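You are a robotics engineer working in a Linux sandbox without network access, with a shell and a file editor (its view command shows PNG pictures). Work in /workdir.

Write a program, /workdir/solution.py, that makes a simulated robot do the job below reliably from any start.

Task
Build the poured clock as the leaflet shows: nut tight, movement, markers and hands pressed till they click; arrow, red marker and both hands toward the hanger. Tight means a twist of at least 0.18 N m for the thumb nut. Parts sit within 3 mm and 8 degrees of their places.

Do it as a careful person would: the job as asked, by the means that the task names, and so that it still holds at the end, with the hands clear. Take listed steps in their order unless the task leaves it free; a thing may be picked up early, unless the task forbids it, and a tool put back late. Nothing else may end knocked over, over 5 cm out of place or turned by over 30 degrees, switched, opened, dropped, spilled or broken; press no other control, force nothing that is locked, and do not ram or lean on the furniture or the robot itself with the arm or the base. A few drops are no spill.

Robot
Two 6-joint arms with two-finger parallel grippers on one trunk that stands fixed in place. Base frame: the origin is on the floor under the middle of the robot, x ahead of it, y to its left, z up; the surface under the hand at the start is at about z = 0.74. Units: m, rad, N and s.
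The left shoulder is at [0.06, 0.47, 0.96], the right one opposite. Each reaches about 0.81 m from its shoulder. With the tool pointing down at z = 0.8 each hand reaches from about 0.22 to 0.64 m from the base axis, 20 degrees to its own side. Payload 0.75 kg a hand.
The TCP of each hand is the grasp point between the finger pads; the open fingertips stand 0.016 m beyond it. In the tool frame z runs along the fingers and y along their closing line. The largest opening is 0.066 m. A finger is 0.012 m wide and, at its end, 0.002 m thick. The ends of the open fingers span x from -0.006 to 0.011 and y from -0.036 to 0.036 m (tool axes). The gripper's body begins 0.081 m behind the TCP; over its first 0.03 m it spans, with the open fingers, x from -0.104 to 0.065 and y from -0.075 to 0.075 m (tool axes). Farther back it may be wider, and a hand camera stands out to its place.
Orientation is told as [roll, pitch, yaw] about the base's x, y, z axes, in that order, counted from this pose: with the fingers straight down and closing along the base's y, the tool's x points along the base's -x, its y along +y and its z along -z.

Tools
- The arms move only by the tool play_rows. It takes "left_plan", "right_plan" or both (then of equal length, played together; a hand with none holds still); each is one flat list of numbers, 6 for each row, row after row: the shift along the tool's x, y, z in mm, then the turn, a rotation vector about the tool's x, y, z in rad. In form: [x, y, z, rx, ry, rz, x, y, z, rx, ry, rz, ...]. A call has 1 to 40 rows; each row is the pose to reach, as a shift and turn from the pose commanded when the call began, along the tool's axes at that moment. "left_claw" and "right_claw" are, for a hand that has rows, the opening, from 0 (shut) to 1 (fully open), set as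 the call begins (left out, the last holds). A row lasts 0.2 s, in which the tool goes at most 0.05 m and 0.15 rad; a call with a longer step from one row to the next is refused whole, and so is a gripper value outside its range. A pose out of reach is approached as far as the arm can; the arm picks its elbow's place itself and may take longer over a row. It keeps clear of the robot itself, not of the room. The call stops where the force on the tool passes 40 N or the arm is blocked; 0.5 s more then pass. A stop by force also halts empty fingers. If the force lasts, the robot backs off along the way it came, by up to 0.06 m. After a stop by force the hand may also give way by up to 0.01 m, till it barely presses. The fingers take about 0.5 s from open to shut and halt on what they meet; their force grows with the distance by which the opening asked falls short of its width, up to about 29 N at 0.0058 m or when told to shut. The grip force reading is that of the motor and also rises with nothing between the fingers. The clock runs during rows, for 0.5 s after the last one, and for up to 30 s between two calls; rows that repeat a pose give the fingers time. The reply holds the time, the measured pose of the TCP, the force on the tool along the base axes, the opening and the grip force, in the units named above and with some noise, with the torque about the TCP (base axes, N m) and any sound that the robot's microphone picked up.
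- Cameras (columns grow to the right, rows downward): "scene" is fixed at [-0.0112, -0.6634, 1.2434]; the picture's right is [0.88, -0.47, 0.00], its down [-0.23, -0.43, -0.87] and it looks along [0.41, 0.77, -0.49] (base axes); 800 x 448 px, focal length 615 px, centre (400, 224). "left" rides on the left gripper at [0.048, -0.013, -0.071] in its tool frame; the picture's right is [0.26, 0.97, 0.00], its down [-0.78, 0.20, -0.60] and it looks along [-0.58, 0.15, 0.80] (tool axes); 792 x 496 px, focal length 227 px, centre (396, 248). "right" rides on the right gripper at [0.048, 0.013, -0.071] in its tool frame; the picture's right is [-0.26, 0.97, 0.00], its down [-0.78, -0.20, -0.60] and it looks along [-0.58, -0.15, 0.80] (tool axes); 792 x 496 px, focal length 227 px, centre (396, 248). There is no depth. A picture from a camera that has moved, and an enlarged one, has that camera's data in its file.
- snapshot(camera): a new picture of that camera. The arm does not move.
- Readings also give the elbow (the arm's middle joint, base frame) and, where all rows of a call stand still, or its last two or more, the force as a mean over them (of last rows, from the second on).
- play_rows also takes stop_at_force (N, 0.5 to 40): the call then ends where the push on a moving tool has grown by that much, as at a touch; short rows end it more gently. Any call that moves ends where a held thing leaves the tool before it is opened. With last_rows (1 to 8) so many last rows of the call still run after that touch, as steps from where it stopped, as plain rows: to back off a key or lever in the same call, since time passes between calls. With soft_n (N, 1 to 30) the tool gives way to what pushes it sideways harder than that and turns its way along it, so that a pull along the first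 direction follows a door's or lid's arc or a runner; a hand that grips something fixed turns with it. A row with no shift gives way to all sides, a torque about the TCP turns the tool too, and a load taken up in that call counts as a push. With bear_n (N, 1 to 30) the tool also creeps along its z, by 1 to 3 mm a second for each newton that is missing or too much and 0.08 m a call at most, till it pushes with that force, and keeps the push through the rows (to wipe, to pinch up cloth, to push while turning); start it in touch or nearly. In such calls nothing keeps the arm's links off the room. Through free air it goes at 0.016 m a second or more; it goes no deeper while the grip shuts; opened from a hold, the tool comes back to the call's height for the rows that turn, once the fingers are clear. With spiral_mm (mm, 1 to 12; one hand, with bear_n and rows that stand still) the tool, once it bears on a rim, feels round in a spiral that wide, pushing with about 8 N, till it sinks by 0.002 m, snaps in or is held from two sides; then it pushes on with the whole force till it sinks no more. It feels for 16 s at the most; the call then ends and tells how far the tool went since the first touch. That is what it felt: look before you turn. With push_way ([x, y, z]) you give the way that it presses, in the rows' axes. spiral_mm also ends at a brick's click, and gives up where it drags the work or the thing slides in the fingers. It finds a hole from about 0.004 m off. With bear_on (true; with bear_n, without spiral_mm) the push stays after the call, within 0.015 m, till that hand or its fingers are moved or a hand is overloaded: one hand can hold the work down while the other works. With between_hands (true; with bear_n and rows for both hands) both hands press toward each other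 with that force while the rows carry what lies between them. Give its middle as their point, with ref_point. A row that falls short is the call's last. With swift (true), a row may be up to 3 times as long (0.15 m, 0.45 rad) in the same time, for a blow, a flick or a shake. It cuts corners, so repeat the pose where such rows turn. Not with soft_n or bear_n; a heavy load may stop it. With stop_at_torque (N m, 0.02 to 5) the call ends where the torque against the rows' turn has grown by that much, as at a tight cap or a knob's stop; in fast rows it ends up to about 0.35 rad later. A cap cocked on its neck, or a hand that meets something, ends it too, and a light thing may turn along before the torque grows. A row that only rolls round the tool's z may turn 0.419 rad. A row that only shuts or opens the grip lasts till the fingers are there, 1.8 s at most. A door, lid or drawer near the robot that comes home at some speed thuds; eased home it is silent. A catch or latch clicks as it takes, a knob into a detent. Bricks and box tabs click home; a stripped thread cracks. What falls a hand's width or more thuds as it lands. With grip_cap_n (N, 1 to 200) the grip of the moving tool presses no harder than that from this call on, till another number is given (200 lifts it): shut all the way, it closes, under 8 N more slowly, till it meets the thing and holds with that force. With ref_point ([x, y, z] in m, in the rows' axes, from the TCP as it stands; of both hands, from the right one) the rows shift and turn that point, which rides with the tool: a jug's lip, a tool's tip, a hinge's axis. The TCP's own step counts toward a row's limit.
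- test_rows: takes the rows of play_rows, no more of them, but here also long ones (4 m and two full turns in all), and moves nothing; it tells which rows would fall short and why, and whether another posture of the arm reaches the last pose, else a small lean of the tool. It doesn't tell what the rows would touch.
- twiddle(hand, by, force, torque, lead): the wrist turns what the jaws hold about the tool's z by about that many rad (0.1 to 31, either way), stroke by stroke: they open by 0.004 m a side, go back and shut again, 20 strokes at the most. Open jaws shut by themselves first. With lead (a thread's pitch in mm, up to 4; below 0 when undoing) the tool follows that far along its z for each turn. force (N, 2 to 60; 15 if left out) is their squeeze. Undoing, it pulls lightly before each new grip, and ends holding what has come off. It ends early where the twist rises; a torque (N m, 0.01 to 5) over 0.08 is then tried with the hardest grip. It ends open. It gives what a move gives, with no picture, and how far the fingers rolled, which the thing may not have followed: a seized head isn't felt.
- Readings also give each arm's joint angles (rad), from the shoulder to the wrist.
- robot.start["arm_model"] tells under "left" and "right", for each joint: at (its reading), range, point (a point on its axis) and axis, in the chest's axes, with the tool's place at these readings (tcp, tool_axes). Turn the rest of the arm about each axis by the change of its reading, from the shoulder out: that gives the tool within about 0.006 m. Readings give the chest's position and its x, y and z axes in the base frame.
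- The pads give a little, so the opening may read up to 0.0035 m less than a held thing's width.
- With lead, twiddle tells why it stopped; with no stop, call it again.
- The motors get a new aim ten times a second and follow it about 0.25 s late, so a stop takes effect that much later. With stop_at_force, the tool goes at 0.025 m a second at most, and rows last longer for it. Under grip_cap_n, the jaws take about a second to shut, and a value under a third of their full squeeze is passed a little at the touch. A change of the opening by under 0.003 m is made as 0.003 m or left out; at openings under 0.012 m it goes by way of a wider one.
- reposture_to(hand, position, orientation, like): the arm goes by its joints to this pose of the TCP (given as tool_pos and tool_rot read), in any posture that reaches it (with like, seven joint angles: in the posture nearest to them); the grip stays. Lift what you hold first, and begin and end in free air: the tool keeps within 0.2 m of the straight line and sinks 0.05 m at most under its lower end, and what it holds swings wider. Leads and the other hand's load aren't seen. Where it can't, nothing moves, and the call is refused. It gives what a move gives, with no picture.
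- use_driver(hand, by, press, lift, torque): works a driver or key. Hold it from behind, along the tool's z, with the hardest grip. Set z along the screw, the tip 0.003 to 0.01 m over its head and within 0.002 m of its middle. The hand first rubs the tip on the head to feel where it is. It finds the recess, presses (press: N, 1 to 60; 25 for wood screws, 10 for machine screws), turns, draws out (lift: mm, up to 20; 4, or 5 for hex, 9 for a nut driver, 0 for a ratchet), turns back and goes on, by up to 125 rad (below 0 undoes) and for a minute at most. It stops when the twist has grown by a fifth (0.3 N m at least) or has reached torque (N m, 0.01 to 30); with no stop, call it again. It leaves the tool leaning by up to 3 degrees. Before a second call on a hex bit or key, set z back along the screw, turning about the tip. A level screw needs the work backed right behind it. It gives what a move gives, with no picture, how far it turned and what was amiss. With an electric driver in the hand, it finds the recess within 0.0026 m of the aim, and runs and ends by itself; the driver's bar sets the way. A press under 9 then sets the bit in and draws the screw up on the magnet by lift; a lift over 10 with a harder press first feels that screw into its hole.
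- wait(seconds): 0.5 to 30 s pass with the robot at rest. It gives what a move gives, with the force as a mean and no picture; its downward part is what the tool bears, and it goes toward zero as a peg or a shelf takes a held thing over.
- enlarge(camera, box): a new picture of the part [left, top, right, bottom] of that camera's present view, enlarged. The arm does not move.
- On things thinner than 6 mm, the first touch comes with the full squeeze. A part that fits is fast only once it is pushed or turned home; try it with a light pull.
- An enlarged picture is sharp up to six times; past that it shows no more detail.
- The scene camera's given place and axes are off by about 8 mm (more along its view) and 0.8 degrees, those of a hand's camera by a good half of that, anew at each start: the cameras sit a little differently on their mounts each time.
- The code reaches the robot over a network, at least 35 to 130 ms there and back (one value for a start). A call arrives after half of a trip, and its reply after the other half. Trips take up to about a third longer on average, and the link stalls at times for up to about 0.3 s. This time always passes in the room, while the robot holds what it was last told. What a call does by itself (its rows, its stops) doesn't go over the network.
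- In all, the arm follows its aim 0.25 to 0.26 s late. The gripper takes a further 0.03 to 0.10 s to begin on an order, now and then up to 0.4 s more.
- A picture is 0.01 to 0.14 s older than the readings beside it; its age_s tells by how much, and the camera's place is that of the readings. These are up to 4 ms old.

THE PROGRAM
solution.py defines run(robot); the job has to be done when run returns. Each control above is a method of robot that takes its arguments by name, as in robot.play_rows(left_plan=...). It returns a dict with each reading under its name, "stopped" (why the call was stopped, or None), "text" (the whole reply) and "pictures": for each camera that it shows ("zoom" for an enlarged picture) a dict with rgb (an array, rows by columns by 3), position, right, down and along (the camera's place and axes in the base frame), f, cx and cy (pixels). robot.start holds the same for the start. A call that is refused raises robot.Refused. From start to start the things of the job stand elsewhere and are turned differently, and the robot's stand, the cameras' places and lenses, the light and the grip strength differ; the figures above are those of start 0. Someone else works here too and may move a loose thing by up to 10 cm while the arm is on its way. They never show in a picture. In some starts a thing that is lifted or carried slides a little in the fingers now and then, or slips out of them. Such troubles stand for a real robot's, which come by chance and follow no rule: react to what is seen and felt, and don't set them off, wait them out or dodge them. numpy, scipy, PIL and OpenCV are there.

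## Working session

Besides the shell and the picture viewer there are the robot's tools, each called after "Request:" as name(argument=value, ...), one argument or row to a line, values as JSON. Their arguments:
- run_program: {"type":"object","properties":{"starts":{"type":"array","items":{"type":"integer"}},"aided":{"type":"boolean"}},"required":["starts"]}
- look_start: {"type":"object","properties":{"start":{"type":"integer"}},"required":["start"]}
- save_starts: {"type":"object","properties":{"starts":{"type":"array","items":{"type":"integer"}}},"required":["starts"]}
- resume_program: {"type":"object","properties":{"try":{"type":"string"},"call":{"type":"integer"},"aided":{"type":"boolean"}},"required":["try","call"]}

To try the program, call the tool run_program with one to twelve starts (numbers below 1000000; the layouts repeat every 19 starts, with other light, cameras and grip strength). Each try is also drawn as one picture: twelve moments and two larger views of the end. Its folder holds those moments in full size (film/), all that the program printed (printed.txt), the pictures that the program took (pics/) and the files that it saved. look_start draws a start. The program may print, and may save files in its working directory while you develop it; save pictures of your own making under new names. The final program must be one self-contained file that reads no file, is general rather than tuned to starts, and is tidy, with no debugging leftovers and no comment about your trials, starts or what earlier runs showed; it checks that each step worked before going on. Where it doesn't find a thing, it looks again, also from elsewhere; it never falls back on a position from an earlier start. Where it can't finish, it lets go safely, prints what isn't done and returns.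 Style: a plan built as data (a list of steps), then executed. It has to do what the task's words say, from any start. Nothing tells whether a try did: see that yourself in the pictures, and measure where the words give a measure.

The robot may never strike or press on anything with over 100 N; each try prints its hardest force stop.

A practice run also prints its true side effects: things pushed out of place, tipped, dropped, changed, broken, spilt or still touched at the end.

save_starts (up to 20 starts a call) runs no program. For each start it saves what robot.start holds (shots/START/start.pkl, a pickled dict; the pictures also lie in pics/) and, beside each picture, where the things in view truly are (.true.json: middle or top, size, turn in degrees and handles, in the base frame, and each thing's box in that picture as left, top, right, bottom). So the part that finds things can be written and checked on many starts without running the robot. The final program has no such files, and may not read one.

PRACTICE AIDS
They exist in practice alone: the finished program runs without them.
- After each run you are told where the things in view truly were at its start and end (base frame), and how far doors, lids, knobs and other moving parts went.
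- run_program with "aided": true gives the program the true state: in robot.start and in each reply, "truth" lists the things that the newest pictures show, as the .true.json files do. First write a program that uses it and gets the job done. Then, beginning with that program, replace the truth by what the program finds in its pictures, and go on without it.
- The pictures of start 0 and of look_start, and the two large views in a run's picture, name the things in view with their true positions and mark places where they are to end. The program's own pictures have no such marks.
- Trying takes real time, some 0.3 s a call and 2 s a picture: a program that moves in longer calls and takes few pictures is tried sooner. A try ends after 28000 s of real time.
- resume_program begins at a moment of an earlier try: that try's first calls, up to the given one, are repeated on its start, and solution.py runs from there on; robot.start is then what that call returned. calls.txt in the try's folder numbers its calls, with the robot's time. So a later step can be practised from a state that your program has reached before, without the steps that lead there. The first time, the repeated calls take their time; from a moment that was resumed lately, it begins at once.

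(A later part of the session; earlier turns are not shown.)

```bash
cd /workdir && cat src/d1_dial.py src/d2_things.py
```

```text
# ---------------------------------------------------------------- searching a plane

class Plan:
    """A view redrawn as seen from straight above, on a square patch of a level plane."""

    def __init__(self, view, centre, half, step):
        ticks = np.arange(-half, half + step / 2, step)
        self.step = step
        self.points = centre + np.stack([*np.meshgrid(ticks, ticks), np.zeros((len(ticks),) * 2)], -1)
        seen = apply(inverse(view.pose), self.points)
        self.valid = view.shows(seen.reshape(-1, 3), margin=1.5 * MM).reshape(seen.shape[:2])
        self.colours = np.log(sample(view.softened(step / length(seen[len(ticks) // 2, len(ticks) // 2])), view.pixels(seen)) + 12)

    def mean(self, values, inner, outer):
        """Mean of the values over a ring round each point, and the share of that ring that is seen."""
        size = int(outer / self.step) + 1
        radii = np.hypot(*np.mgrid[-size:size + 1, -size:size + 1]) * self.step
        kernel = ((radii >= inner) & (radii <= outer)).astype(np.float32)
        total, share = (cv2.filter2D(layer.astype(np.float32), -1, kernel / kernel.sum(), borderType=cv2.BORDER_CONSTANT)
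                        for layer in (values * self.valid, self.valid))
        return total / np.maximum(share, 1e-3), share

    def discs(self, values, radius, least, seen_share=0.5, around=1.35):
        """Centres of discs in which the values exceed those around, the clearest first."""
        inside, share = self.mean(values, 0, 0.9 * radius)
        outside, rim_share = self.mean(values, 1.05 * radius, around * radius)
        score = np.where((share > seen_share) & (rim_share > 0.6 * seen_share), (inside - outside) * np.minimum(1, 0.7 + share / 2), 0)
        width = 2 * int(radius / self.step) + 1
        peaks = (score > least) & (score >= cv2.dilate(score, np.ones((width, width), np.uint8)))
        return self.points[peaks][np.argsort(-score[peaks])]


def colours_at(view, pose, points):
    """Logarithmic colours at points (mm) of a thing whose pose in the camera's frame is given, and which are seen."""
    seen = apply(pose, np.asarray(points) * MM)
    return np.log(sample(view.image, view.pixels(seen)) + 12), view.shows(seen)


def best_heading(view, pose, spots, tone, count=180):
    """Turns a thing about its axis to where its spots show the tone most; also tells how clearly."""
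    angles = np.arange(count) * 2 * np.pi / count
    colours, shown = colours_at(view, pose, np.vstack([spots @ turn_z(a).T for a in angles]))
    values, shown = (colours @ tone).reshape(count, -1), shown.reshape(count, -1)
    if not shown.any():
        return pose, 0.0
    scores = np.where(shown, values - np.median(values[shown]), 0).mean(1)
    scores = (scores + np.roll(scores, 1) + np.roll(scores, -1)) / 3
    return pose @ frame(turn_z(angles[scores.argmax()])), scores.max()


def ring(radius, height, count=36, at=(0.0, 0.0)):
    angles = np.arange(count) * 2 * np.pi / count
    return np.c_[at[0] + radius * np.cos(angles), at[1] + radius * np.sin(angles), np.full(count, float(height))]


def drum(radius, low, high, count=36, at=(0.0, 0.0)):
    return np.vstack([ring(radius, low, count, at), ring(radius, high, count, at)])


def block(xs, ys, zs):
    return np.array([[x, y, z] for x in xs for y in ys for z in zs], float)


def facing(points, eye):
    return points[:, :2] @ eye[:2] > (points[:, :2] ** 2).sum(1)


# ---------------------------------------------------------------- the dial
# Every thing's frame has z up and x toward the hanger, the arrow, the twelve or the hand's tip.

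DIAL_RADIUS = 100 * MM
PIN_CIRCLE = 78 * MM
PIN_HEIGHT = 6.5 * MM
PINS = [PIN_CIRCLE * way(-hour * 30 * DEG) for hour in range(12)]
DIAL_ROUND = [Piece(drum(100, -6, 0, 120), COOL, False, 160), Piece(ring(11, 0), LIGHT, False, 30)]
DIAL = [Piece(drum(100, -6, 0, 120), ANY, False, 160), DIAL_ROUND[1]] + [piece for pin in np.array(PINS) / MM for piece in (
    Piece(ring(5, 0, 24, pin), ANY, False, 20),
    Piece(np.vstack([drum(2, 0, 5, 12, pin), ring(1.1, 6.5, 12, pin)]), ANY, True, 8))]


def dial_places(view, centre, half):
    plan = Plan(view, centre, half, 3 * MM)
    teal = (plan.colours @ COOL > 0.38).astype(np.uint8)
    return plan.discs(cv2.morphologyEx(teal, cv2.MORPH_CLOSE, np.ones((3, 3), np.uint8)), DIAL_RADIUS, 0.4, 0.3)


def fit_dial(view, place):
    """The bare dial by its outline, its pins and its red disc, or None."""
    seen = fit_placed(view, DIAL_ROUND[:1], level(place), [20, 20, 15, 3, 3, 1], 22 * MM)
    seen = fit_placed(view, DIAL_ROUND, seen.pose, [5, 5, 5, 4, 4, 1], 4 * MM)
    local, redness = best_heading(view, seen.local, ring(3.6, 0, 12, PINS[0] / MM), RED, 360)
    seen = fit_placed(view, DIAL, view.pose @ local, [3, 3, 3, 2, 2, 2], 1.5 * MM)
    return seen if redness > 0.5 and seen.quality > 0.45 and seen.count > 200 else None


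class Pattern:
    """The dial's poured pattern, taken from one picture; it gives the dial's exact pose in others."""

    STEP = 0.5 * MM
    SIZE = 440
    PATCH = 10

    def __init__(self, sighting):
        self.grid = self.points(np.stack(np.meshgrid(*[np.arange(self.SIZE)] * 2), -1))
        self.sift = cv2.SIFT_create(1500)
        shade = self.flatten(sighting.view, sighting.local)
        self.keys, self.looks = self.features(shade)
        self.detail = self.details(shade)
        spots = np.mgrid[20:self.SIZE - 20:11, 20:self.SIZE - 20:11].reshape(2, -1).T
        points = self.points(spots)
        keep = (length(points) < DIAL_RADIUS - 6 * MM) & (length(points[:, None] - PINS).min(1) > 9 * MM)
        keep &= sighting.view.shows(apply(sighting.local, points), margin=3 * MM)
        self.spots = np.array([s for s in spots[keep] if self.patch(self.detail, s, self.PATCH).std() > 3])

    def points(self, spots):
        flat = (np.asarray(spots, float) - (self.SIZE - 1) / 2) * self.STEP
        return np.concatenate([flat, np.zeros_like(flat[..., :1])], -1)

    def flatten(self, view, pose):
        image = view.softened(self.STEP / max(pose[2, 3], 0.1)) @ np.float32([0.6, 0.4, 0])
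        return sample(image, view.pixels(apply(pose, self.grid)))

    def features(self, shade):
        keys, looks = self.sift.detectAndCompute(shade.astype(np.uint8), (length(self.grid) < DIAL_RADIUS - 3 * MM).astype(np.uint8))
        return np.array([key.pt for key in keys]), looks

    @staticmethod
    def details(shade):
        return cv2.GaussianBlur(shade, (0, 0), 1.0) - cv2.GaussianBlur(shade, (0, 0), 5)

    @staticmethod
    def patch(image, spot, half):
        return image[spot[1] - half:spot[1] + half + 1, spot[0] - half:spot[0] + half + 1]

    def rough_pose(self, view, pose, prior):
        keys, looks = self.features(self.flatten(view, pose))
        pairs = cv2.BFMatcher().knnMatch(self.looks, looks, k=2) if len(keys) > 5 else []
        pairs = [best for best, second in pairs if best.distance < 0.8 * second.distance]
        if len(pairs) < 6:
            return pose
        own, other = self.keys[[m.queryIdx for m in pairs]], keys[[m.trainIdx for m in pairs]]
        motion, agree = cv2.estimateAffinePartial2D(own, other, ransacReprojThreshold=5.0)
        if motion is None or agree.sum() < 6 or abs(np.log(length(motion[:, 0]))) > 0.3:
            return pose
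        middle = self.points(motion @ [(self.SIZE - 1) / 2, (self.SIZE - 1) / 2, 1])
        moved, agree = pose @ level(middle, bearing(motion[:, 0])), agree.ravel() > 0
        pixels = view.pixels(apply(pose, self.points(other[agree])))
        return fit_points(view, self.points(own[agree]), pixels, moved, prior, 2.0)[0]

    def matches(self, view, pose, reach):
        detail, own, other = self.details(self.flatten(view, pose)), [], []
        for spot in self.spots[view.shows(apply(pose, self.points(self.spots)), margin=2.5 * MM, border=8)]:
            fit = cv2.matchTemplate(self.patch(detail, spot, self.PATCH + reach), self.patch(self.detail, spot, self.PATCH), cv2.TM_CCOEFF_NORMED)
            _, best, _, (x, y) = cv2.minMaxLoc(fit)
            if best > 0.8 and 0 < min(x, y) and max(x, y) < 2 * reach:
                near = fit[y - 1:y + 2, x - 1:x + 2]
                mixed = (near[0, 0] + near[2, 2] - near[0, 2] - near[2, 0]) / 4
                bend = np.array([[near[1] @ [1, -2, 1], mixed], [mixed, near[:, 1] @ [1, -2, 1]]])
                if np.linalg.eigvalsh(bend).max() < -0.025:
                    own.append(spot)
                    other.append(spot + [x - reach, y - reach] - np.linalg.solve(bend, [near[1, 2] - near[1, 0], near[2, 1] - near[0, 1]]) / 2)
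        return np.reshape(own, (-1, 2)), np.reshape(other, (-1, 2))

    def find(self, view, guess, spread=(20, 20, 8, 3, 3, 20)):
        """The dial near a guessed pose in the room, or None."""
        camera = view.pose
        prior = belief(spread, camera[:3, :3].T)
        pose = self.rough_pose(view, inverse(camera) @ guess, prior)
        for reach in (8, 3):
            own, other = self.matches(view, pose, reach)
            if len(own) < 8:
                return None
            pixels = view.pixels(apply(pose, self.points(other)))
            blur = max(0.3, 0.08 * MM * view.focal / np.median(apply(pose, self.points(own))[:, 2]))
            pose, information, good = fit_points(view, self.points(own), pixels, pose, prior, blur)
        return Sighting(view, pose, information, good.mean(), int(good.sum())) if good.sum() >= 8 and good.mean() > 0.5 else None

# ---------------------------------------------------------------- the other things

TABLE = 0.740
TRAY = 0.744
STAND_FACE = 0.7945
CASE_FLOOR = 8 * MM
CASE_RIM = 26 * MM
FACE = 32 * MM


def rounded_box(middle, half, height, radius):
    ball = np.vstack([ring(radius * np.cos(a), radius * np.sin(a), 12) for a in np.linspace(-np.pi / 2, np.pi / 2, 5)])
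    corners = block((middle - half + radius, middle + half - radius), (radius - half, half - radius), (radius, height - radius))
    return (corners[:, None] + ball).reshape(-1, 3)


def off_notch(points, eye):
    return np.abs(np.arctan2(points[:, 1], points[:, 0])) > 0.16


def marker_shape(radius, tone):
    dome = np.vstack([ring(radius * np.cos(a), 9 + 1.5 * np.sin(a)) for a in (0, 0.4, 0.8, 1.2)])
    if tone is LIGHT:
        return [Piece(drum(radius, 0, 9), ANY, marks=48), Piece(dome, LIGHT, marks=48)]
    return [Piece(np.vstack([ring(radius, 0), dome]), tone, marks=60), Piece(ring(radius, 9), LIGHT, False, 30, facing)]


def blade(root, shoulder, widest, tip):
    return Piece([[x, side * y, 1.5] for x, y in ((0, root), (shoulder, widest), (tip, 0)) for side in (1, -1)], LIGHT, marks=70)


CASE_ROUND = [Piece(drum(75, 0, 26, 72), WARM, False, 100, off_notch), Piece(ring(66, 26, 72), DARK, False, 70, off_notch)]
HANGER = [Piece(block((70, 122), (-11, 11), (3,)), WARM, False, 60, lambda points, eye: points[:, 0] > 84)]
CRADLE = [Piece(block((-36.4, 26.4), (side * 28.6, side * 31.4), (14.7,)), LIGHT, False, 40) for side in (1, -1)] + [
    Piece(block((end * 28.6 - 5, end * 31.4 - 5), (side * 14.2, side * 28), (14.7,)), LIGHT, False, 16,
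          lambda points, eye: np.abs(points[:, 1]) < 27) for side in (1, -1) for end in (1, -1)]
CASE_OUTSIDE = HANGER + [Piece(drum(74.5, 0, 26, 72), marks=0)] + CASE_ROUND
CASE = CASE_OUTSIDE + CRADLE
SPINDLE = [Piece(drum(3.7, 18, 31.5, 16), WARM, marks=24), Piece(drum(3.4, 31.5, 38.5, 16), WARM, marks=20),
           Piece(drum(2.65, 38.5, 47.6, 16), ANY, marks=24),
           Piece(np.vstack([drum(1.75, 47.6, 52.1, 16), ring(0.9, 53.6, 16)]), ANY, marks=16)]
MOVEMENT = [Piece(rounded_box(-5, 28, 18, 2.5), DARK, marks=100),
            Piece([[11.6, 7.4, 18], [11.6, -7.4, 18], [21.8, 0, 18]], RED, False, 36)] + SPINDLE


def case_places(view, centre, half):
    plan = Plan(view, centre + 0.02 * UP, half, 3 * MM)
    return [place - 0.02 * UP for place in plan.discs(np.clip(plan.colours @ WARM, 0.1, 0.65), 75 * MM, 0.12, 0.4)]


def fit_case(view, place):
    seen = fit_placed(view, CASE_ROUND[:1], level(place), [15, 15, 4, 1, 1, 1], 15 * MM)
    seen = fit_placed(view, CASE_ROUND, seen.pose, [5, 5, 4, 1, 1, 1], 4 * MM)
    local, warmth = best_heading(view, seen.local, block((96, 106, 116), (-8, -4, 0, 4, 8), (3,)), WARM)
    seen = fit_placed(view, CASE, view.pose @ local, [3, 3, 3, 1, 1, 3], 2.5 * MM)
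    return seen if warmth > 0.25 and seen.quality > 0.5 and seen.count > 100 else None


def movement_places(view, centre, half):
    plan = Plan(view, centre + 0.014 * UP, half, 2 * MM)
    return [place - 0.014 * UP for place in plan.discs(plan.colours @ DARK, 29 * MM, 0.3, 0.6, 1.6)]


def fit_movement(view, place):
    spots = np.mgrid[-36:37:1.5, -36:37:1.5, 18:19].reshape(3, -1).T
    colours, shown = colours_at(view, inverse(view.pose) @ level(place), spots)
    red = shown & (colours @ RED > 0.6) & (colours[:, 1] - colours[:, 2] < 0.4)
    if red.sum() < 5:
        return None
    arrow = np.median(spots[red], 0) * [MM, MM, 0]
    fits = []
    for angle in bearing(arrow) + np.array([0, -0.4, 0.4]):
        guess = level(place + arrow - 15 * MM * way(angle), angle)
        seen = fit_placed(view, MOVEMENT[:2], guess, [5, 5, 4, 1, 1, 20], 8 * MM)
        fits.append(fit_placed(view, MOVEMENT, seen.pose, [3, 3, 3, 1, 1, 5], 1.5 * MM))
    seen = max(fits, key=lambda fit: fit.quality)
    return seen if seen.quality > 0.55 and seen.count > 70 else None


class Kind:
    """A kind of small part: its shape, its size (mm) and the tone by which it stands out."""

    def __init__(self, name, shape, radius, height, tone, least, looks_right, pointed=False):
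        self.name, self.shape, self.radius, self.height = name, shape, radius * MM, height * MM
        self.tone, self.least, self.looks_right, self.pointed = tone, least, looks_right, pointed

    def places(self, plan):
        return plan.discs(plan.colours @ self.tone, self.radius, self.least, 0.7, 1.8)

    def colour_fits(self, sighting):
        colours, shown = colours_at(sighting.view, sighting.local, ring(0.7 * self.radius / MM, self.height / MM, 16))
        return shown.sum() > 3 and self.looks_right(np.median(colours[shown], 0))

    def fit(self, view, guess, slack):
        """The part standing near a guessed pose, or None."""
        seen = fit_placed(view, self.shape[self.pointed:], guess, [slack / MM, slack / MM, 3, 1, 1, 10], slack)
        pose = seen.pose
        if self.pointed:
            spots = block(np.arange(14, 38, 3), (-2, 0, 2), (1.5,))
            pose = view.pose @ best_heading(view, seen.local, spots, LIGHT)[0]
        seen = fit_placed(view, self.shape, pose, [2, 2, 2, 0.7, 0.7, 6], 1.2 * MM)
        return seen if seen.quality > 0.6 and seen.count > 25 and self.colour_fits(seen) else None


def is_white(colour):
    return abs(colour @ WARM) < 0.3 and colour @ LIGHT > 4.9


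def is_brass(colour):
    return colour[1] - colour[2] > 0.4 and colour[0] - colour[1] < 0.5


def is_red(colour):
    return colour[0] - colour[1] > 0.5


def is_black(colour):
    return abs(colour @ WARM) < 0.3 and colour @ LIGHT < 4.6


WASHER = Kind("rubber washer", [Piece(drum(14, 0, 4), DARK, marks=72)], 14, 4, DARK, 0.3, is_black)
NUT = Kind("thumb nut", [Piece(drum(12.8, 0, 9), WARM, marks=72), Piece(ring(4.3, 9), DARK, False, 24)], 13, 9, WARM, 0.3, is_brass)
RED_MARKER = Kind("red marker", marker_shape(8.5, RED), 8.5, 9, RED, 0.35, is_red)
BRASS_MARKER = Kind("brass marker", marker_shape(8.5, WARM), 8.5, 9, WARM, 0.3, is_brass)
WHITE_MARKER = Kind("white marker", marker_shape(6.5, LIGHT), 6.5, 9, LIGHT, 0.06, is_white)
HOUR_HAND = Kind("hour hand", [blade(3.5, 34.3, 5.5, 47.7), Piece(drum(9, 0, 8.5), ANY, marks=48),
                               Piece(ring(9, 8.5), LIGHT, marks=48), Piece(ring(2.8, 8.5), DARK, False, 16)],
                 9, 8.5, LIGHT, 0.06, is_white, True)
MINUTE_HAND = Kind("minute hand", [blade(4, 49.5, 4, 68.7), Piece(drum(7, 0, 8.7), ANY, marks=48),
                                   Piece(np.vstack([ring(7, 8.7), ring(5.6, 10.2)]), WARM, marks=48)],
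                   7, 9, WARM, 0.25, is_brass, True)
KINDS = [WASHER, NUT, RED_MARKER, BRASS_MARKER, HOUR_HAND, MINUTE_HAND, WHITE_MARKER]


def parts_in(view, kinds, centre, half):
    """The small parts that stand round a centre on the table, as (kind, sighting) pairs."""
    plan = Plan(view, centre + 11 * MM * UP, half, 1.25 * MM)
    found = []
    for kind in kinds:
        for top in kind.places(plan)[:25]:
            seen = kind.fit(view, level(top - kind.height * UP), 4 * MM)
            if seen:
                found.append((kind, seen))
    kept = []
    for kind, seen in sorted(found, key=lambda pair: -pair[1].quality):
        if all(length((seen.pose - other.pose)[:2, 3]) > 11 * MM for _, other in kept):
            kept.append((kind, seen))
    return kept
```

```bash
cd /workdir && cat src/e_arm.py
```

```text
# ---------------------------------------------------------------- the arms

MOVING = [0, 1, 3, 4, 5, 6]
FINE = [1, 3, 4, 5]


class Chain:
    """The kinematics that the robot states for one arm."""

    def __init__(self, model, chest):
        self.zero = np.array(model["at"])[MOVING]
        self.limits = np.array(model["range"])[MOVING]
        self.points = apply(chest, np.array(model["point"])[MOVING])
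        axes = np.array(model["axis"])[MOVING] @ chest[:3, :3].T
        self.axes = axes / length(axes)[:, None]
        self.end = chest @ frame(Rotation.from_matrix(np.array(model["tool_axes"]).T).as_matrix(), model["tcp"])

    def forward(self, joints):
        """The tool's pose and its rates of change with the joints."""
        pose, axes, points = np.eye(4), [], []
        for axis, point, angle in zip(self.axes, self.points, joints - self.zero):
            axes.append(pose[:3, :3] @ axis)
            points.append(pose[:3, :3] @ point + pose[:3, 3])
            rotation = turn(axis * angle)
            pose = pose @ frame(rotation, point - rotation @ point)
        pose = pose @ self.end
        return pose, np.hstack([np.cross(axes, pose[:3, 3] - np.array(points)), axes]).T

    def solve(self, goal, joints):
        """Joint angles near the given ones that bring the tool to goal, and whether they do."""
        joints = joints.copy()
        for _ in range(40):
            pose, rates = self.forward(joints)
            miss = gap(pose, goal)
            if np.abs(miss).max() < 1e-5:
                return joints, True
            step = np.linalg.solve(rates.T @ rates + 1e-5 * np.eye(6), rates.T @ miss)
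            joints += step * min(1.0, 0.4 / np.abs(step).max())
            joints[2] = max(joints[2], 0.05)
        return joints, False


def read_pose(reply, side):
    rotation = Rotation.from_euler("xyz", reply[side + "_tool_rot"]).as_matrix() @ TOOL_DOWN
    return frame(rotation, reply[side + "_tool_pos"])


def picture_pose(picture):
    axes = np.array([picture["right"], picture["down"], picture["along"]]).T
    return frame(Rotation.from_matrix(axes).as_matrix(), picture["position"])


class Arm:
    """One arm: its self-calibration, its friction model and its moves, all in true room coordinates."""

    FULL_OPENING = 0.066
    STIFFNESS = np.array([43, 265, 227, 10.4, 37, 10.4])
    # Half the width of the band in which friction holds each joint still.
    BAND = np.array([4.5, 12, 10, 2.2, 2, 4]) * 0.001
    # Spread of the unknowns: joint offsets, shift of the arm, play between flange and fingers.
    ERROR_SPREAD = np.array([0.02] * 3 + [0.07] * 3 + [0.008] * 3 + [0.0007] * 3 + [0.005] * 3)

    def __init__(self, robot, side, link):
        start = robot.start
        self.side, self.link = side, link
        self.chain = Chain(start["arm_model"][side], frame(np.array(start["chest axes"]).T, start["chest position"]))
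        self.shoulder = self.chain.points[1]
        self.errors = np.zeros(15)
        self.sightings = []
        self.take_reading(start)
        self.mount = inverse(read_pose(start, side)) @ picture_pose(start["pictures"][side])
        self.nominal_mount = self.mount
        self.focal = start["pictures"][side]["f"]
        self.picture_size = np.array(start["pictures"][side]["rgb"].shape[1::-1])
        self.command = None
        self.droop = np.array([0, 0.042, 0.035, 0, 0, 0])
        self.wander = np.zeros(6)

    def take_reading(self, reply):
        self.joints = self.chain.solve(read_pose(reply, self.side), np.array(reply[self.side + "_joint angles"])[MOVING])[0]
        self.opening = reply[self.side + "_width"]
        self.force = np.array(reply[self.side + "_force"])

    # ----- true kinematics

    def tool_at(self, joints):
        pose = self.chain.forward(joints + self.errors[:6])[0]
        return shifted(pose, self.errors[6:9]) @ nudged(np.eye(4), self.errors[9:])

    @property
    def tool(self):
        return self.tool_at(self.joints)

    def joints_for(self, tool, near):
        flange = shifted(tool @ inverse(nudged(np.eye(4), self.errors[9:])), -self.errors[6:9])
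        joints, solved = self.chain.solve(flange, near + self.errors[:6])
        return joints - self.errors[:6], solved

    def posture(self, tool):
        """Joint angles for a tool pose with the elbow up, or None if it is out of comfortable reach."""
        wrist = tool[:3, 3] - 0.2 * tool[:3, 2] - self.shoulder
        if not 0.17 < length(wrist) < 0.592:
            return None
        hand = np.sign(self.chain.axes[0, 2])
        swing = bearing(self.chain.points[4] - self.shoulder)
        seed = np.array([self.chain.zero[0] + hand * wrap(bearing(wrist) - swing), 0.4, 1.5, 0.0, 1.2, 0.0])
        seed[5] = gap(self.tool_at(seed), tool)[3:] @ self.chain.forward(seed)[1][3:, 5]
        joints, solved = self.joints_for(tool, seed)
        joints[5] = wrap(joints[5])
        inside = (joints > self.chain.limits[:, 0] + 0.15).all() and (joints < self.chain.limits[:, 1] - 0.15).all()
        return joints if solved and inside and joints[4] > 0.2 else None

    def learn(self, sighting, height, name):
        """Refines the calibration with a level thing at a known height; one name means one place."""
        self.sightings.append((name, height, sighting.view.joints, sighting.local, sighting.information))
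        places = {label: levelled(self.tool_at(joints) @ self.mount @ local, z) for label, z, joints, local, _ in self.sightings}
        names, places = list(places), list(places.values())
        for _ in range(4):
            size = 15 + 3 * len(names)
            normal = np.diag(np.r_[self.ERROR_SPREAD ** -2.0, np.ones(size - 15)])
            pull = np.r_[-self.errors / self.ERROR_SPREAD ** 2, np.zeros(size - 15)]
            for label, _, joints, local, information in self.sightings:
                k = names.index(label)
                flange, joint_rates = self.chain.forward(joints + self.errors[:6])
                tool = self.tool_at(joints)
                camera = tool @ self.mount
                pose = camera @ local
                from_tool = lever(pose[:3, 3] - tool[:3, 3])
                rates = np.zeros((6, size))
                rates[:, :15] = np.hstack([from_tool @ joint_rates, np.eye(6)[:, :3], from_tool @ in_axes(flange[:3, :3])])
                rates[[0, 1, 5], 15 + 3 * k + np.arange(3)] = -1
                axes = in_axes(camera[:3, :3])
                doubt = (axes @ np.linalg.inv(information + belief([50] * 6)) @ axes.T
                         + from_tool @ np.linalg.inv(belief([0.4, 0.4, 0.4, 0.15, 0.15, 0.15])) @ from_tool.T)
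                miss = gap(pose, places[k])
                weight = np.linalg.inv(doubt)
                if len(self.sightings) > 5:
                    weight /= np.sqrt(1 + miss @ weight @ miss / 20)
                normal += rates.T @ weight @ rates
                pull += rates.T @ weight @ miss
            step = np.linalg.solve(normal, pull)
            self.errors = self.errors + step[:15]
            places = [nudged(p, np.array([x, y, 0, 0, 0, a])) for p, (x, y, a) in zip(places, step[15:].reshape(-1, 3))]

    # ----- pictures

    def look(self, at=None, radius=None):
        """A picture; given a point and a radius, one enlarged around them."""
        if at is not None:
            seen = apply(inverse(self.tool @ self.mount), at)
            half = max(radius * self.focal * length(seen) / max(seen[2], 0.02) ** 2, self.picture_size[1] / 12)
            half = half * self.picture_size / self.picture_size[1]
            if seen[2] > 0.02 and half[0] < 0.42 * self.picture_size[0]:
                middle = np.clip(seen[:2] / seen[2] * self.focal + self.picture_size / 2, half, self.picture_size - half)
                box = [int(round(v)) for v in (*(middle - half), *(middle + half))]
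                return View(self.link("enlarge", camera=self.side, box=box)["pictures"]["zoom"], self)
        return View(self.link("snapshot", camera=self.side)["pictures"][self.side], self)

    # ----- moves

    def rates_at(self, joints, point):
        """How a point of the tool shifts and turns with the joints."""
        pose, rates = self.chain.forward(joints + self.errors[:6])
        return lever(pose[:3, :3] @ point) @ rates

    def sag(self, joints):
        """By how much the command must lead each joint to bear the arm's weight."""
        return self.droop * self.rates_at(joints, [0, 0, -0.2])[2]

    def anchor(self):
        """Gives the arm an absolute command, so that the commanded pose is known again."""
        pose = self.chain.forward(self.joints + self.sag(self.joints))[0]
        self.link("reposture_to", hand=self.side, position=pose[:3, 3].tolist(),
                  orientation=Rotation.from_matrix(pose[:3, :3] @ TOOL_DOWN).as_euler("xyz").tolist())
        self.command, self.wander = pose, np.zeros(6)

    def play(self, commands, opening=None, **options):
        """Plays commanded poses as rows; after a stop the commanded pose is no longer known."""
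        for first in range(0, len(commands), 40):
            rows, start = [], self.command
            for pose in commands[first:first + 40]:
                step = in_axes(start[:3, :3].T) @ gap(start, pose)
                rows += [*(step[:3] / MM), *step[3:]]
            arguments = {self.side + "_plan": [float(v) for v in rows], **options}
            if opening is not None:
                arguments[self.side + "_claw"] = float(np.clip(opening / self.FULL_OPENING, 0, 1))
            reply = self.link("play_rows", **arguments)
            self.command = pose
            if reply["stopped"]:
                self.command = None
                break
        return reply

    def follow(self, path, opening=None, free=True, pause=0, **options):
        """Drags the joints along a path against gravity and friction; those with no way to go rest mid-band.

        The motors' aim wanders as the arm moves; in free air, where the joints end tells by how much."""
        if self.command is None:
            self.anchor()
        start, before, commands = self.joints, self.command, []
        at, side, run, wander = start.copy(), np.zeros(6), np.zeros(6), self.wander
        for joints in path:
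            moves = np.abs(joints - at) > 0.0006
            run = np.where(moves, np.abs(joints - at) + run * (np.sign(joints - at) == side), run)
            side, at = np.where(moves, np.sign(joints - at), side), np.where(moves, joints, at)
            aim = at + self.sag(at) + wander + side * self.BAND
            pose = self.chain.forward(aim)[0]
            step = gap(before, pose)
            count = int(max(length(step[:3]) / 0.049, length(step[3:]) / 0.148)) + 1
            commands += [nudged(before, step * (k + 1) / count) for k in range(count)]
            before, wander = pose, wander * np.exp(-length(step[:3]) / 0.06)
        reply = self.play(commands + [pose] * pause, opening, **options)
        if reply["stopped"]:
            raise Trouble(reply["stopped"])
        if free:
            lead = aim - self.joints - self.sag(self.joints)
            dragged = np.where((side == 0) & (np.abs(self.joints - start) > 0.0015), 0.5 * np.sign(self.joints - start), 0)
            sure = (side != 0) & ((len(path) < 3) | (run > 0.008))
            seen = np.clip(wander, lead - self.BAND, lead + self.BAND) - dragged * self.BAND * [1, 1, 1, 0, 0, 0]
            wander = wander + 0.6 * (np.where(sure, lead - side * self.BAND, seen) - wander)
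            if len(path) > 4:
                self.droop += np.where(sure & (self.droop > 0), -0.25 * np.clip(wander, -0.006, 0.006), 0)
        self.wander = wander
        return reply

    def path_through(self, goals, pace):
        """Joint angles, one set per row, along straight lines through the goals."""
        path, pose, joints = [], self.tool, self.joints
        for goal in goals:
            step = gap(pose, goal)
            end = self.posture(goal)
            roll = 0.0
            if end is not None and length(step[3:]) > 1.0:
                roll = end[5] - joints[5]
                roll *= np.sign(self.chain.forward(joints)[1][3:, 5] @ pose[:3, 2])
                step = gap(pose, goal @ frame(turn_z(-roll)))
            count = int(max(length(step[:3]) / pace, (length(step[3:]) + abs(roll)) / 0.125)) + 1
            for share in np.arange(1, count + 1) / count:
                joints, solved = self.joints_for(nudged(pose, step * share) @ frame(turn_z(roll * share)), joints)
                if not solved:
                    raise Trouble(f"the {self.side} arm does not reach that far")
                path.append(joints)
            pose = goal
        return path

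    def move(self, *goals, pace=0.04, **options):
        """Moves the tool along straight lines; pace is the longest step of a row."""
        path = self.path_through(goals, pace)
        return self.follow(path, pause=int(pace > 0.02 and len(path) > 2), **options)

    def miss(self, goal, point):
        return gap(self.tool @ frame(place=point), goal @ frame(place=point))

    def correction(self, goal, point):
        """The joint step that brings a point of the tool to its place at the goal.

        Where they can, the shoulder and the wrist do it alone: the other joints then rest mid-band and hold still."""
        rates, miss, step = self.rates_at(self.joints, point), self.miss(goal, point), np.zeros(6)
        step[FINE] = np.linalg.solve(rates[np.ix_([0, 1, 2, 5], FINE)], miss[[0, 1, 2, 5]])
        step[5] *= abs(step[5]) > 0.004
        if length((miss - rates @ step)[3:]) > 2 * DEG:
            return self.joints_for(goal, self.joints)[0] - self.joints
        return step

    def settle(self, goal, point, aside, height):
        """Corrects the pose till a point of the tool is that near to its place at the goal."""
        for _ in range(5):
            miss = self.miss(goal, point)
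            if length(miss[:2]) < aside and abs(miss[2]) < height and length(miss[3:]) < 2.5 * DEG:
                return
            self.follow([self.joints + self.correction(goal, point)])

    def line_up(self, goal, point, height, aside=0.6 * MM):
        """Hovers about that high, where lowering the shoulder alone brings a point of the tool to its place at the goal."""
        for _ in range(5):
            miss, arc = self.miss(goal, point), self.rates_at(self.joints, point)[:3, 1]
            clear = 0.6 * height < -miss[2] < height + 5 * MM
            if clear and length(miss[:3] - arc * miss[2] / arc[2]) < aside and abs(miss[5]) < 0.7 * DEG and length(miss[3:]) < 2.5 * DEG:
                return
            step = self.correction(goal, point)
            step[1] += height / arc[2]
            step[1] *= not (clear and abs(step[1]) < 0.007)
            self.follow([self.joints + step])

    def lower(self, goal, point, beyond=0.0, **options):
        """Lowers a point of the tool to its height at the goal, or beyond, by the shoulder alone."""
        drop = apply(goal, point)[2] - beyond - apply(self.tool, point)[2]
        step = np.eye(6)[1] * drop / self.rates_at(self.joints, point)[2, 1]
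        return self.follow([self.joints + step / 2, self.joints + step], free=False, **options)

    def lean(self, pose, force, point):
        """The commanded pose that makes a point of the tool push with a force while it stays at a pose."""
        joints = self.joints_for(pose, self.joints)[0]
        bend = self.rates_at(joints, point)[:3].T @ force / self.STIFFNESS
        return self.chain.forward(joints + self.sag(joints) + self.wander + bend + self.BAND * np.tanh(bend / 0.004))[0]

    def press(self, point, force, depth=0.0):
        """Presses a point of the tool straight down, with that force once it has sunk by depth, and eases off."""
        if self.command is None:
            self.anchor()
        pose = raised(self.tool, -depth)
        return self.play([self.lean(pose, -share * force * UP, point) for share in (0.25, 0.5, 0.75, 1, 1, 0.4, 0)])

    def grip(self, opening, rows=1, **options):
        if self.command is None:
            self.anchor()
        return self.play([self.command] * rows, opening, **options)
```

```bash
cd /workdir && cat src/f_cell.py src/g_steps.py dev/harness.py
```

```text
# ---------------------------------------------------------------- the work cell

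TRAVEL = 0.845
PADS = np.array([PAD_MIDDLE, 0, TIP])


def hand_pose(point, angle, pitch=0.0, lean=0.0, depth=0.0):
    """Tool pose with the pads' middle, depth behind the tips, at a point.

    The camera looks toward angle; pitch swings the fingers that way and lean rolls them to its left."""
    rotation = turn_z(angle) @ turn([0, -pitch, 0]) @ turn([lean, 0, 0]) @ TOOL_DOWN
    return frame(rotation, point - rotation @ [PAD_MIDDLE, 0, TIP - depth])


def outward(arm, point):
    return bearing(point - arm.shoulder)


def viewing_pose(arm, target, distance, twist=0.0, pitch=0.0):
    """A reachable tool pose from which the camera sees the target clear of the fingers."""
    for swing in pitch + np.arange(0, 70, 5) * DEG:
        rotation = turn_z(outward(arm, target)) @ turn([0, -swing, 0]) @ turn_z(twist) @ TOOL_DOWN
        pose = frame(rotation, target - rotation @ (arm.mount[:3, 3] + distance * np.array([-0.16, 0, 0.99])))
        if arm.posture(pose) is not None:
            return pose
    return None


def travel(arm, *goals, height=TRAVEL, **options):
    """Goes to the first goal over everything on the table, then on through the others."""
    def lifted(pose):
        return raised(pose, max(0.0, height - apply(pose, [0, 0, TIP])[2]))

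    here, there = arm.tool, goals[0]
    near = length((there - here)[:2, 3]) < 0.015 and length(gap(here, there)[3:]) < 0.3
    route = [] if near else [lifted(pose) for pose in (here, there) if lifted(pose)[2, 3] > pose[2, 3] + 1 * MM]
    return arm.move(*route, *goals, **options)


class Cell:
    """The robot, and what is known about the things on its table."""

    def __init__(self, robot):
        self.robot = robot
        self.left, self.right = self.arms = [Arm(robot, side, self.link) for side in ("left", "right")]
        self.clicks = 0
        self.pattern = None
        self.dial = self.case = self.movement = None

    def link(self, name, **arguments):
        try:
            reply = getattr(self.robot, name)(**arguments)
        except self.robot.Refused as refusal:
            raise Trouble(f"{name} was refused: {refusal}") from None
        for arm in self.arms:
            if arm.side + "_tool_pos" in reply:
                arm.take_reading(reply)
        self.clicks += any(sound in str(reply.get("heard")) for sound in ("click", "snap"))
        return reply

    def park(self, arm):
        place = np.array([0.33, arm.shoulder[1] * 0.9, 0.95])
        if length(apply(arm.tool, [0, 0, TIP]) - place) > 0.03:
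            travel(arm, hand_pose(place, outward(arm, place)))

    def search(self, arm, name, spots, height, places, fit, size):
        """Looks from above at one spot after another till the thing is found and fitted."""
        for x, y in spots:
            spot = np.array([x, y, height])
            pose = viewing_pose(arm, spot, 0.31)
            if pose is None:
                continue
            travel(arm, pose)
            for place in places(arm.look(), spot, 0.25)[:2]:
                pose = viewing_pose(arm, place, 0.17 + 1.4 * size)
                if pose is None:
                    continue
                travel(arm, pose)
                view = arm.look(place, size + 0.03)
                for nearer in places(view, place, size + 0.08)[:1]:
                    seen = fit(view, nearer)
                    if seen:
                        return seen
        raise Trouble(f"the {name} is not to be found")


def approach(arm, guess, grasp_for, hover, opening, locate):
    """Hovers over a thing and looks till it is where it was last seen; gives its pose."""
    for _ in range(4):
        travel(arm, raised(grasp_for(guess), hover), opening=opening)
        before, guess = guess, locate(guess)
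        if length((guess - before)[:2, 3]) < 6 * MM:
            return guess
    raise Trouble("the thing does not stay in its place")


def take(arm, grasp, width, clearance):
    """Goes down onto a grasp and shuts the fingers; checks that they hold something of that width."""
    above = raised(grasp, clearance)
    arm.move(above, pace=0.025)
    arm.settle(above, PADS, 2.5 * MM, 4 * MM)
    arm.move(raised(grasp, 1 * MM), pace=0.012)
    arm.settle(grasp, PADS, 1.5 * MM, 1.3 * MM)
    arm.grip(0)
    if not -3.5 * MM < arm.opening - width < 1.5 * MM:
        let_go(arm, width + 12 * MM)
        raise Trouble("the fingers missed the thing")


def let_go(arm, opening, rise=0.04):
    arm.grip(opening)
    arm.move(raised(arm.tool, rise), pace=0.02)


def fit_held(view, shape, held, spread, slack):
    """Fits a thing in the fingers; spread is along the tool's axes."""
    camera = inverse(view.arm.mount)
    return fit_outline(view, shape, camera @ held, camera @ held, belief(spread, camera[:3, :3]), slack)

# ---------------------------------------------------------------- the steps

def find_cameras(cell):
    """Measures where each camera sits on its gripper."""
    for arm in cell.arms:
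        view = View(cell.robot.start["pictures"][arm.side], arm)
        arm.mount, quality = find_mount(view, arm.nominal_mount)
    cell.park(cell.right)


def calibrate(cell, arm, height, poses):
    for pose in poses:
        if pose is not None:
            travel(arm, pose)
            seen = cell.pattern.find(arm.look(cell.dial[:3, 3], 1.1 * DIAL_RADIUS), cell.dial)
            if seen:
                arm.learn(seen, height, "dial")
                cell.dial = levelled(seen.pose, height)


def study_dial(cell):
    """Learns the dial's pattern, and the left arm's errors from several views of it."""
    arm = cell.left
    spots = [(0.45, 0.40), (0.45, 0.22), (0.42, 0.55), (0.45, 0.0)]
    seen = cell.search(arm, "dial", spots, STAND_FACE, dial_places, fit_dial, DIAL_RADIUS)
    cell.pattern = Pattern(seen)
    arm.learn(seen, STAND_FACE, "dial")
    cell.dial = levelled(seen.pose, STAND_FACE)
    middle = cell.dial[:3, 3]
    calibrate(cell, arm, STAND_FACE, [viewing_pose(arm, middle, distance, twist, pitch) for distance, twist, pitch in
                                      ((0.17, 0, 0), (0.17, 1.6, 0), (0.17, -1.6, 0), (0.2, 0, 0.5))])


def find_case(cell):
    spots = [(0.42, 0.10), (0.40, -0.05), (0.36, 0.25), (0.52, 0.10)]
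    seen = cell.search(cell.left, "case", spots, TABLE, case_places, fit_case, 0.11)
    cell.case = levelled(seen.pose, TABLE)


def find_movement(cell):
    x, y = cell.dial[:2, 3]
    spots = [(x - 0.16, y), (x - 0.16, y - 0.15), (x - 0.16, y + 0.15), (0.4, 0.1)]
    seen = cell.search(cell.left, "movement", spots, TRAY, movement_places, fit_movement, 0.04)
    cell.movement = levelled(seen.pose, TRAY)


def locator(arm, name, places, fit, height, size):
    """A function that finds a thing again from where the arm stands."""
    def locate(guess):
        for view in (lambda: arm.look(guess[:3, 3], size), arm.look):
            view = view()
            for place in places(view, guess[:3, 3], size + 0.1)[:2]:
                seen = fit(view, place)
                if seen:
                    return levelled(seen.pose, height)
        raise Trouble(f"the {name} is no longer where it was")
    return locate


def free_lane(cell):
    """The edges (y) of the bare strip of table between the trays."""
    arm, y = cell.left, cell.case[1, 3]
    spot = np.array([0.37, y, TRAY])
    travel(arm, viewing_pose(arm, spot, 0.33, -outward(arm, spot)))
    plan = Plan(arm.look(), spot, 0.33, 3 * MM)
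    warmth = plan.colours @ WARM
    round_case = plan.valid & (np.abs(length(plan.points - cell.case[:3, 3]) - 0.1) < 0.012)
    band = plan.valid & (np.abs(plan.points[..., 0] - spot[0]) < 0.08)
    blocked = plan.points[(band & (warmth < np.median(warmth[round_case]) - 0.07)).sum(1) > 12, 0, 1]
    return max(blocked[blocked < y], default=y - 0.15), min(blocked[blocked > y], default=y + 0.15)


def place_case(cell):
    """Slides the case to where both arms reach it, with its hanger away from the robot."""
    arm = cell.left
    find_case(cell)
    right_edge, left_edge = free_lane(cell)
    middle = np.array([0.345, (right_edge + left_edge) / 2, TABLE])
    goal = level([0.33, min(max(right_edge + 0.105, -0.02), middle[1]), TABLE], 25 * DEG)

    def route(case, spot):
        """The hand's poses while it takes the case by its wall at a spot and moves it."""
        grasp = hand_pose(0.0705 * way(spot[0]) + 0.012 * UP, spot[0] + spot[1])
        swing = wrap(heading(goal) - heading(case))
        stations = [level(middle, heading(case) + swing * share) for share in np.linspace(0, 1, int(abs(swing) / 0.3) + 2)]
        return [pose @ grasp for pose in (case, *stations, goal)]

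    def strain(spot):
        postures = [arm.posture(pose) for pose in route(cell.case, spot)]
        if any(joints is None for joints in postures):
            return np.inf
        rolls = np.array([joints[5] for joints in postures])
        return np.abs(rolls).max() + 10 * np.abs(np.diff(rolls)).max() - 4 * min(joints[2] for joints in postures)

    spot = min(((hour * 30 * DEG, side * np.pi / 2) for hour in range(1, 12) for side in (1, -1)), key=strain)
    case = approach(arm, cell.case, lambda pose: route(pose, spot)[0], 0.08, 0.035, locator(arm, "case", case_places, fit_case, TABLE, 0.12))
    take(arm, route(case, spot)[0], 9 * MM, 0.025)
    arm.move(*[raised(pose, 1.5 * MM) for pose in route(case, spot)[1:]], pace=0.02, free=False)
    let_go(arm, 0.035)
    cell.case = goal

# ======================= development harness =======================
import pickle, time, os, traceback, types, glob
np.set_printoptions(precision=4, suppress=True, linewidth=170)
CALLS = [0]
LOG = []
LAST = {}
_link = Cell.link
def _dev_link(self, name, **a):
    r = _link(self, name, **a); CALLS[0] += 1
    LAST['reply'] = r
    if 'clock' in r: LAST['clock'] = r['clock']
    if 'truth' in r and r['truth']: LAST['truth'] = r['truth']
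    LOG.append((CALLS[0], name, a, {k: v for k, v in r.items() if k != 'pictures'}))
    return r
Cell.link = _dev_link
def say(*a): print('[%d %.0fs]' % (CALLS[0], LAST.get('clock', 0)), *a, flush=True)
def mm(v): return np.round(np.asarray(v) / MM, 1)
def pg(a, b):
    d = gap(a, b); return '%s mm %s deg' % (mm(d[:3]), np.round(d[3:] / DEG, 1))
def pp(p): return '%s h%.1f t%.1f' % (mm(p[:3, 3]), heading(p) / DEG, tilt(p) / DEG)
def truth(name): return [(t['centre'], t['yaw'], t['tilt'], t['foot_top_z'], t['size']) for t in LAST.get('truth', []) if name in t['name']]
class _P(pickle.Pickler):
    def persistent_id(s, o):
        if o is s.robot: return 'robot'
        if isinstance(o, types.MethodType): return 'link'
        if isinstance(o, cv2.SIFT): return 'sift'
        if isinstance(o, type) and globals().get(o.__name__) is o and o.__module__ == Cell.__module__: return 'g:' + o.__name__
        if isinstance(o, Kind): return 'k:' + o.name
class _U(pickle.Unpickler):
    def persistent_load(s, i):
        if i == 'robot': return s.robot
        if i == 'link': return None
        if i == 'sift': return cv2.SIFT_create(1500)
        if i[:2] == 'k:': return next(k for k in KINDS if k.name == i[2:])
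        return globals()[i[2:]]
def checkpoint(cell, name):
    with open('ck_%04d.pkl' % CALLS[0], 'wb') as f:
        p = _P(f); p.robot = cell.robot; p.dump((cell, CALLS[0], name))
    say('checkpoint', name)
def restore(robot, run, call, now=None):
    with open(glob.glob('/workdir/runs/%s*/ck_%04d.pkl' % (run, call))[0], 'rb') as f:
        u = _U(f); u.robot = robot; cell, CALLS[0], name = u.load()
    for arm in cell.arms:
        arm.link = cell.link
        if arm.side + '_tool_pos' in robot.start: arm.take_reading(robot.start)
    if now: CALLS[0] = now
    if now:
        for arm in cell.arms: arm.command = None
    LAST['name'] = name
    return cell
def brief(r, side='left'):
    keep = [l for l in r['text'].split('\n') if not l.startswith(('left_', 'right_', 'chest', 'clock', 'left joints', 'right joints', 'truth'))]
    return 'F%s T%s w%.1f g%.0f %s' % (r[side + '_force'], r[side + '_ft_torque'], r[side + '_width'] / MM, r[side + '_gripper_force'], ' | '.join(keep)[:400])
def overlay(view, items, name=None):
    im = view.rgb.copy()
    for shape, local in items:
        P, N, _ = marks_of(view, shape, local)
        for u in view.pixels(apply(local, P)): cv2.circle(im, (int(u[0] * 8), int(u[1] * 8)), 7, (255, 0, 255), -1, cv2.LINE_AA, 3)
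    cv2.imwrite('ov_%04d%s.png' % (CALLS[0], name or ''), im[..., ::-1])
def run(robot):
    t = time.time()
    try: experiment(robot)
    except Exception: print(traceback.format_exc())
    pickle.dump(LOG, open('log.pkl', 'wb')); say('end; real %.0f s' % (time.time() - t))
```

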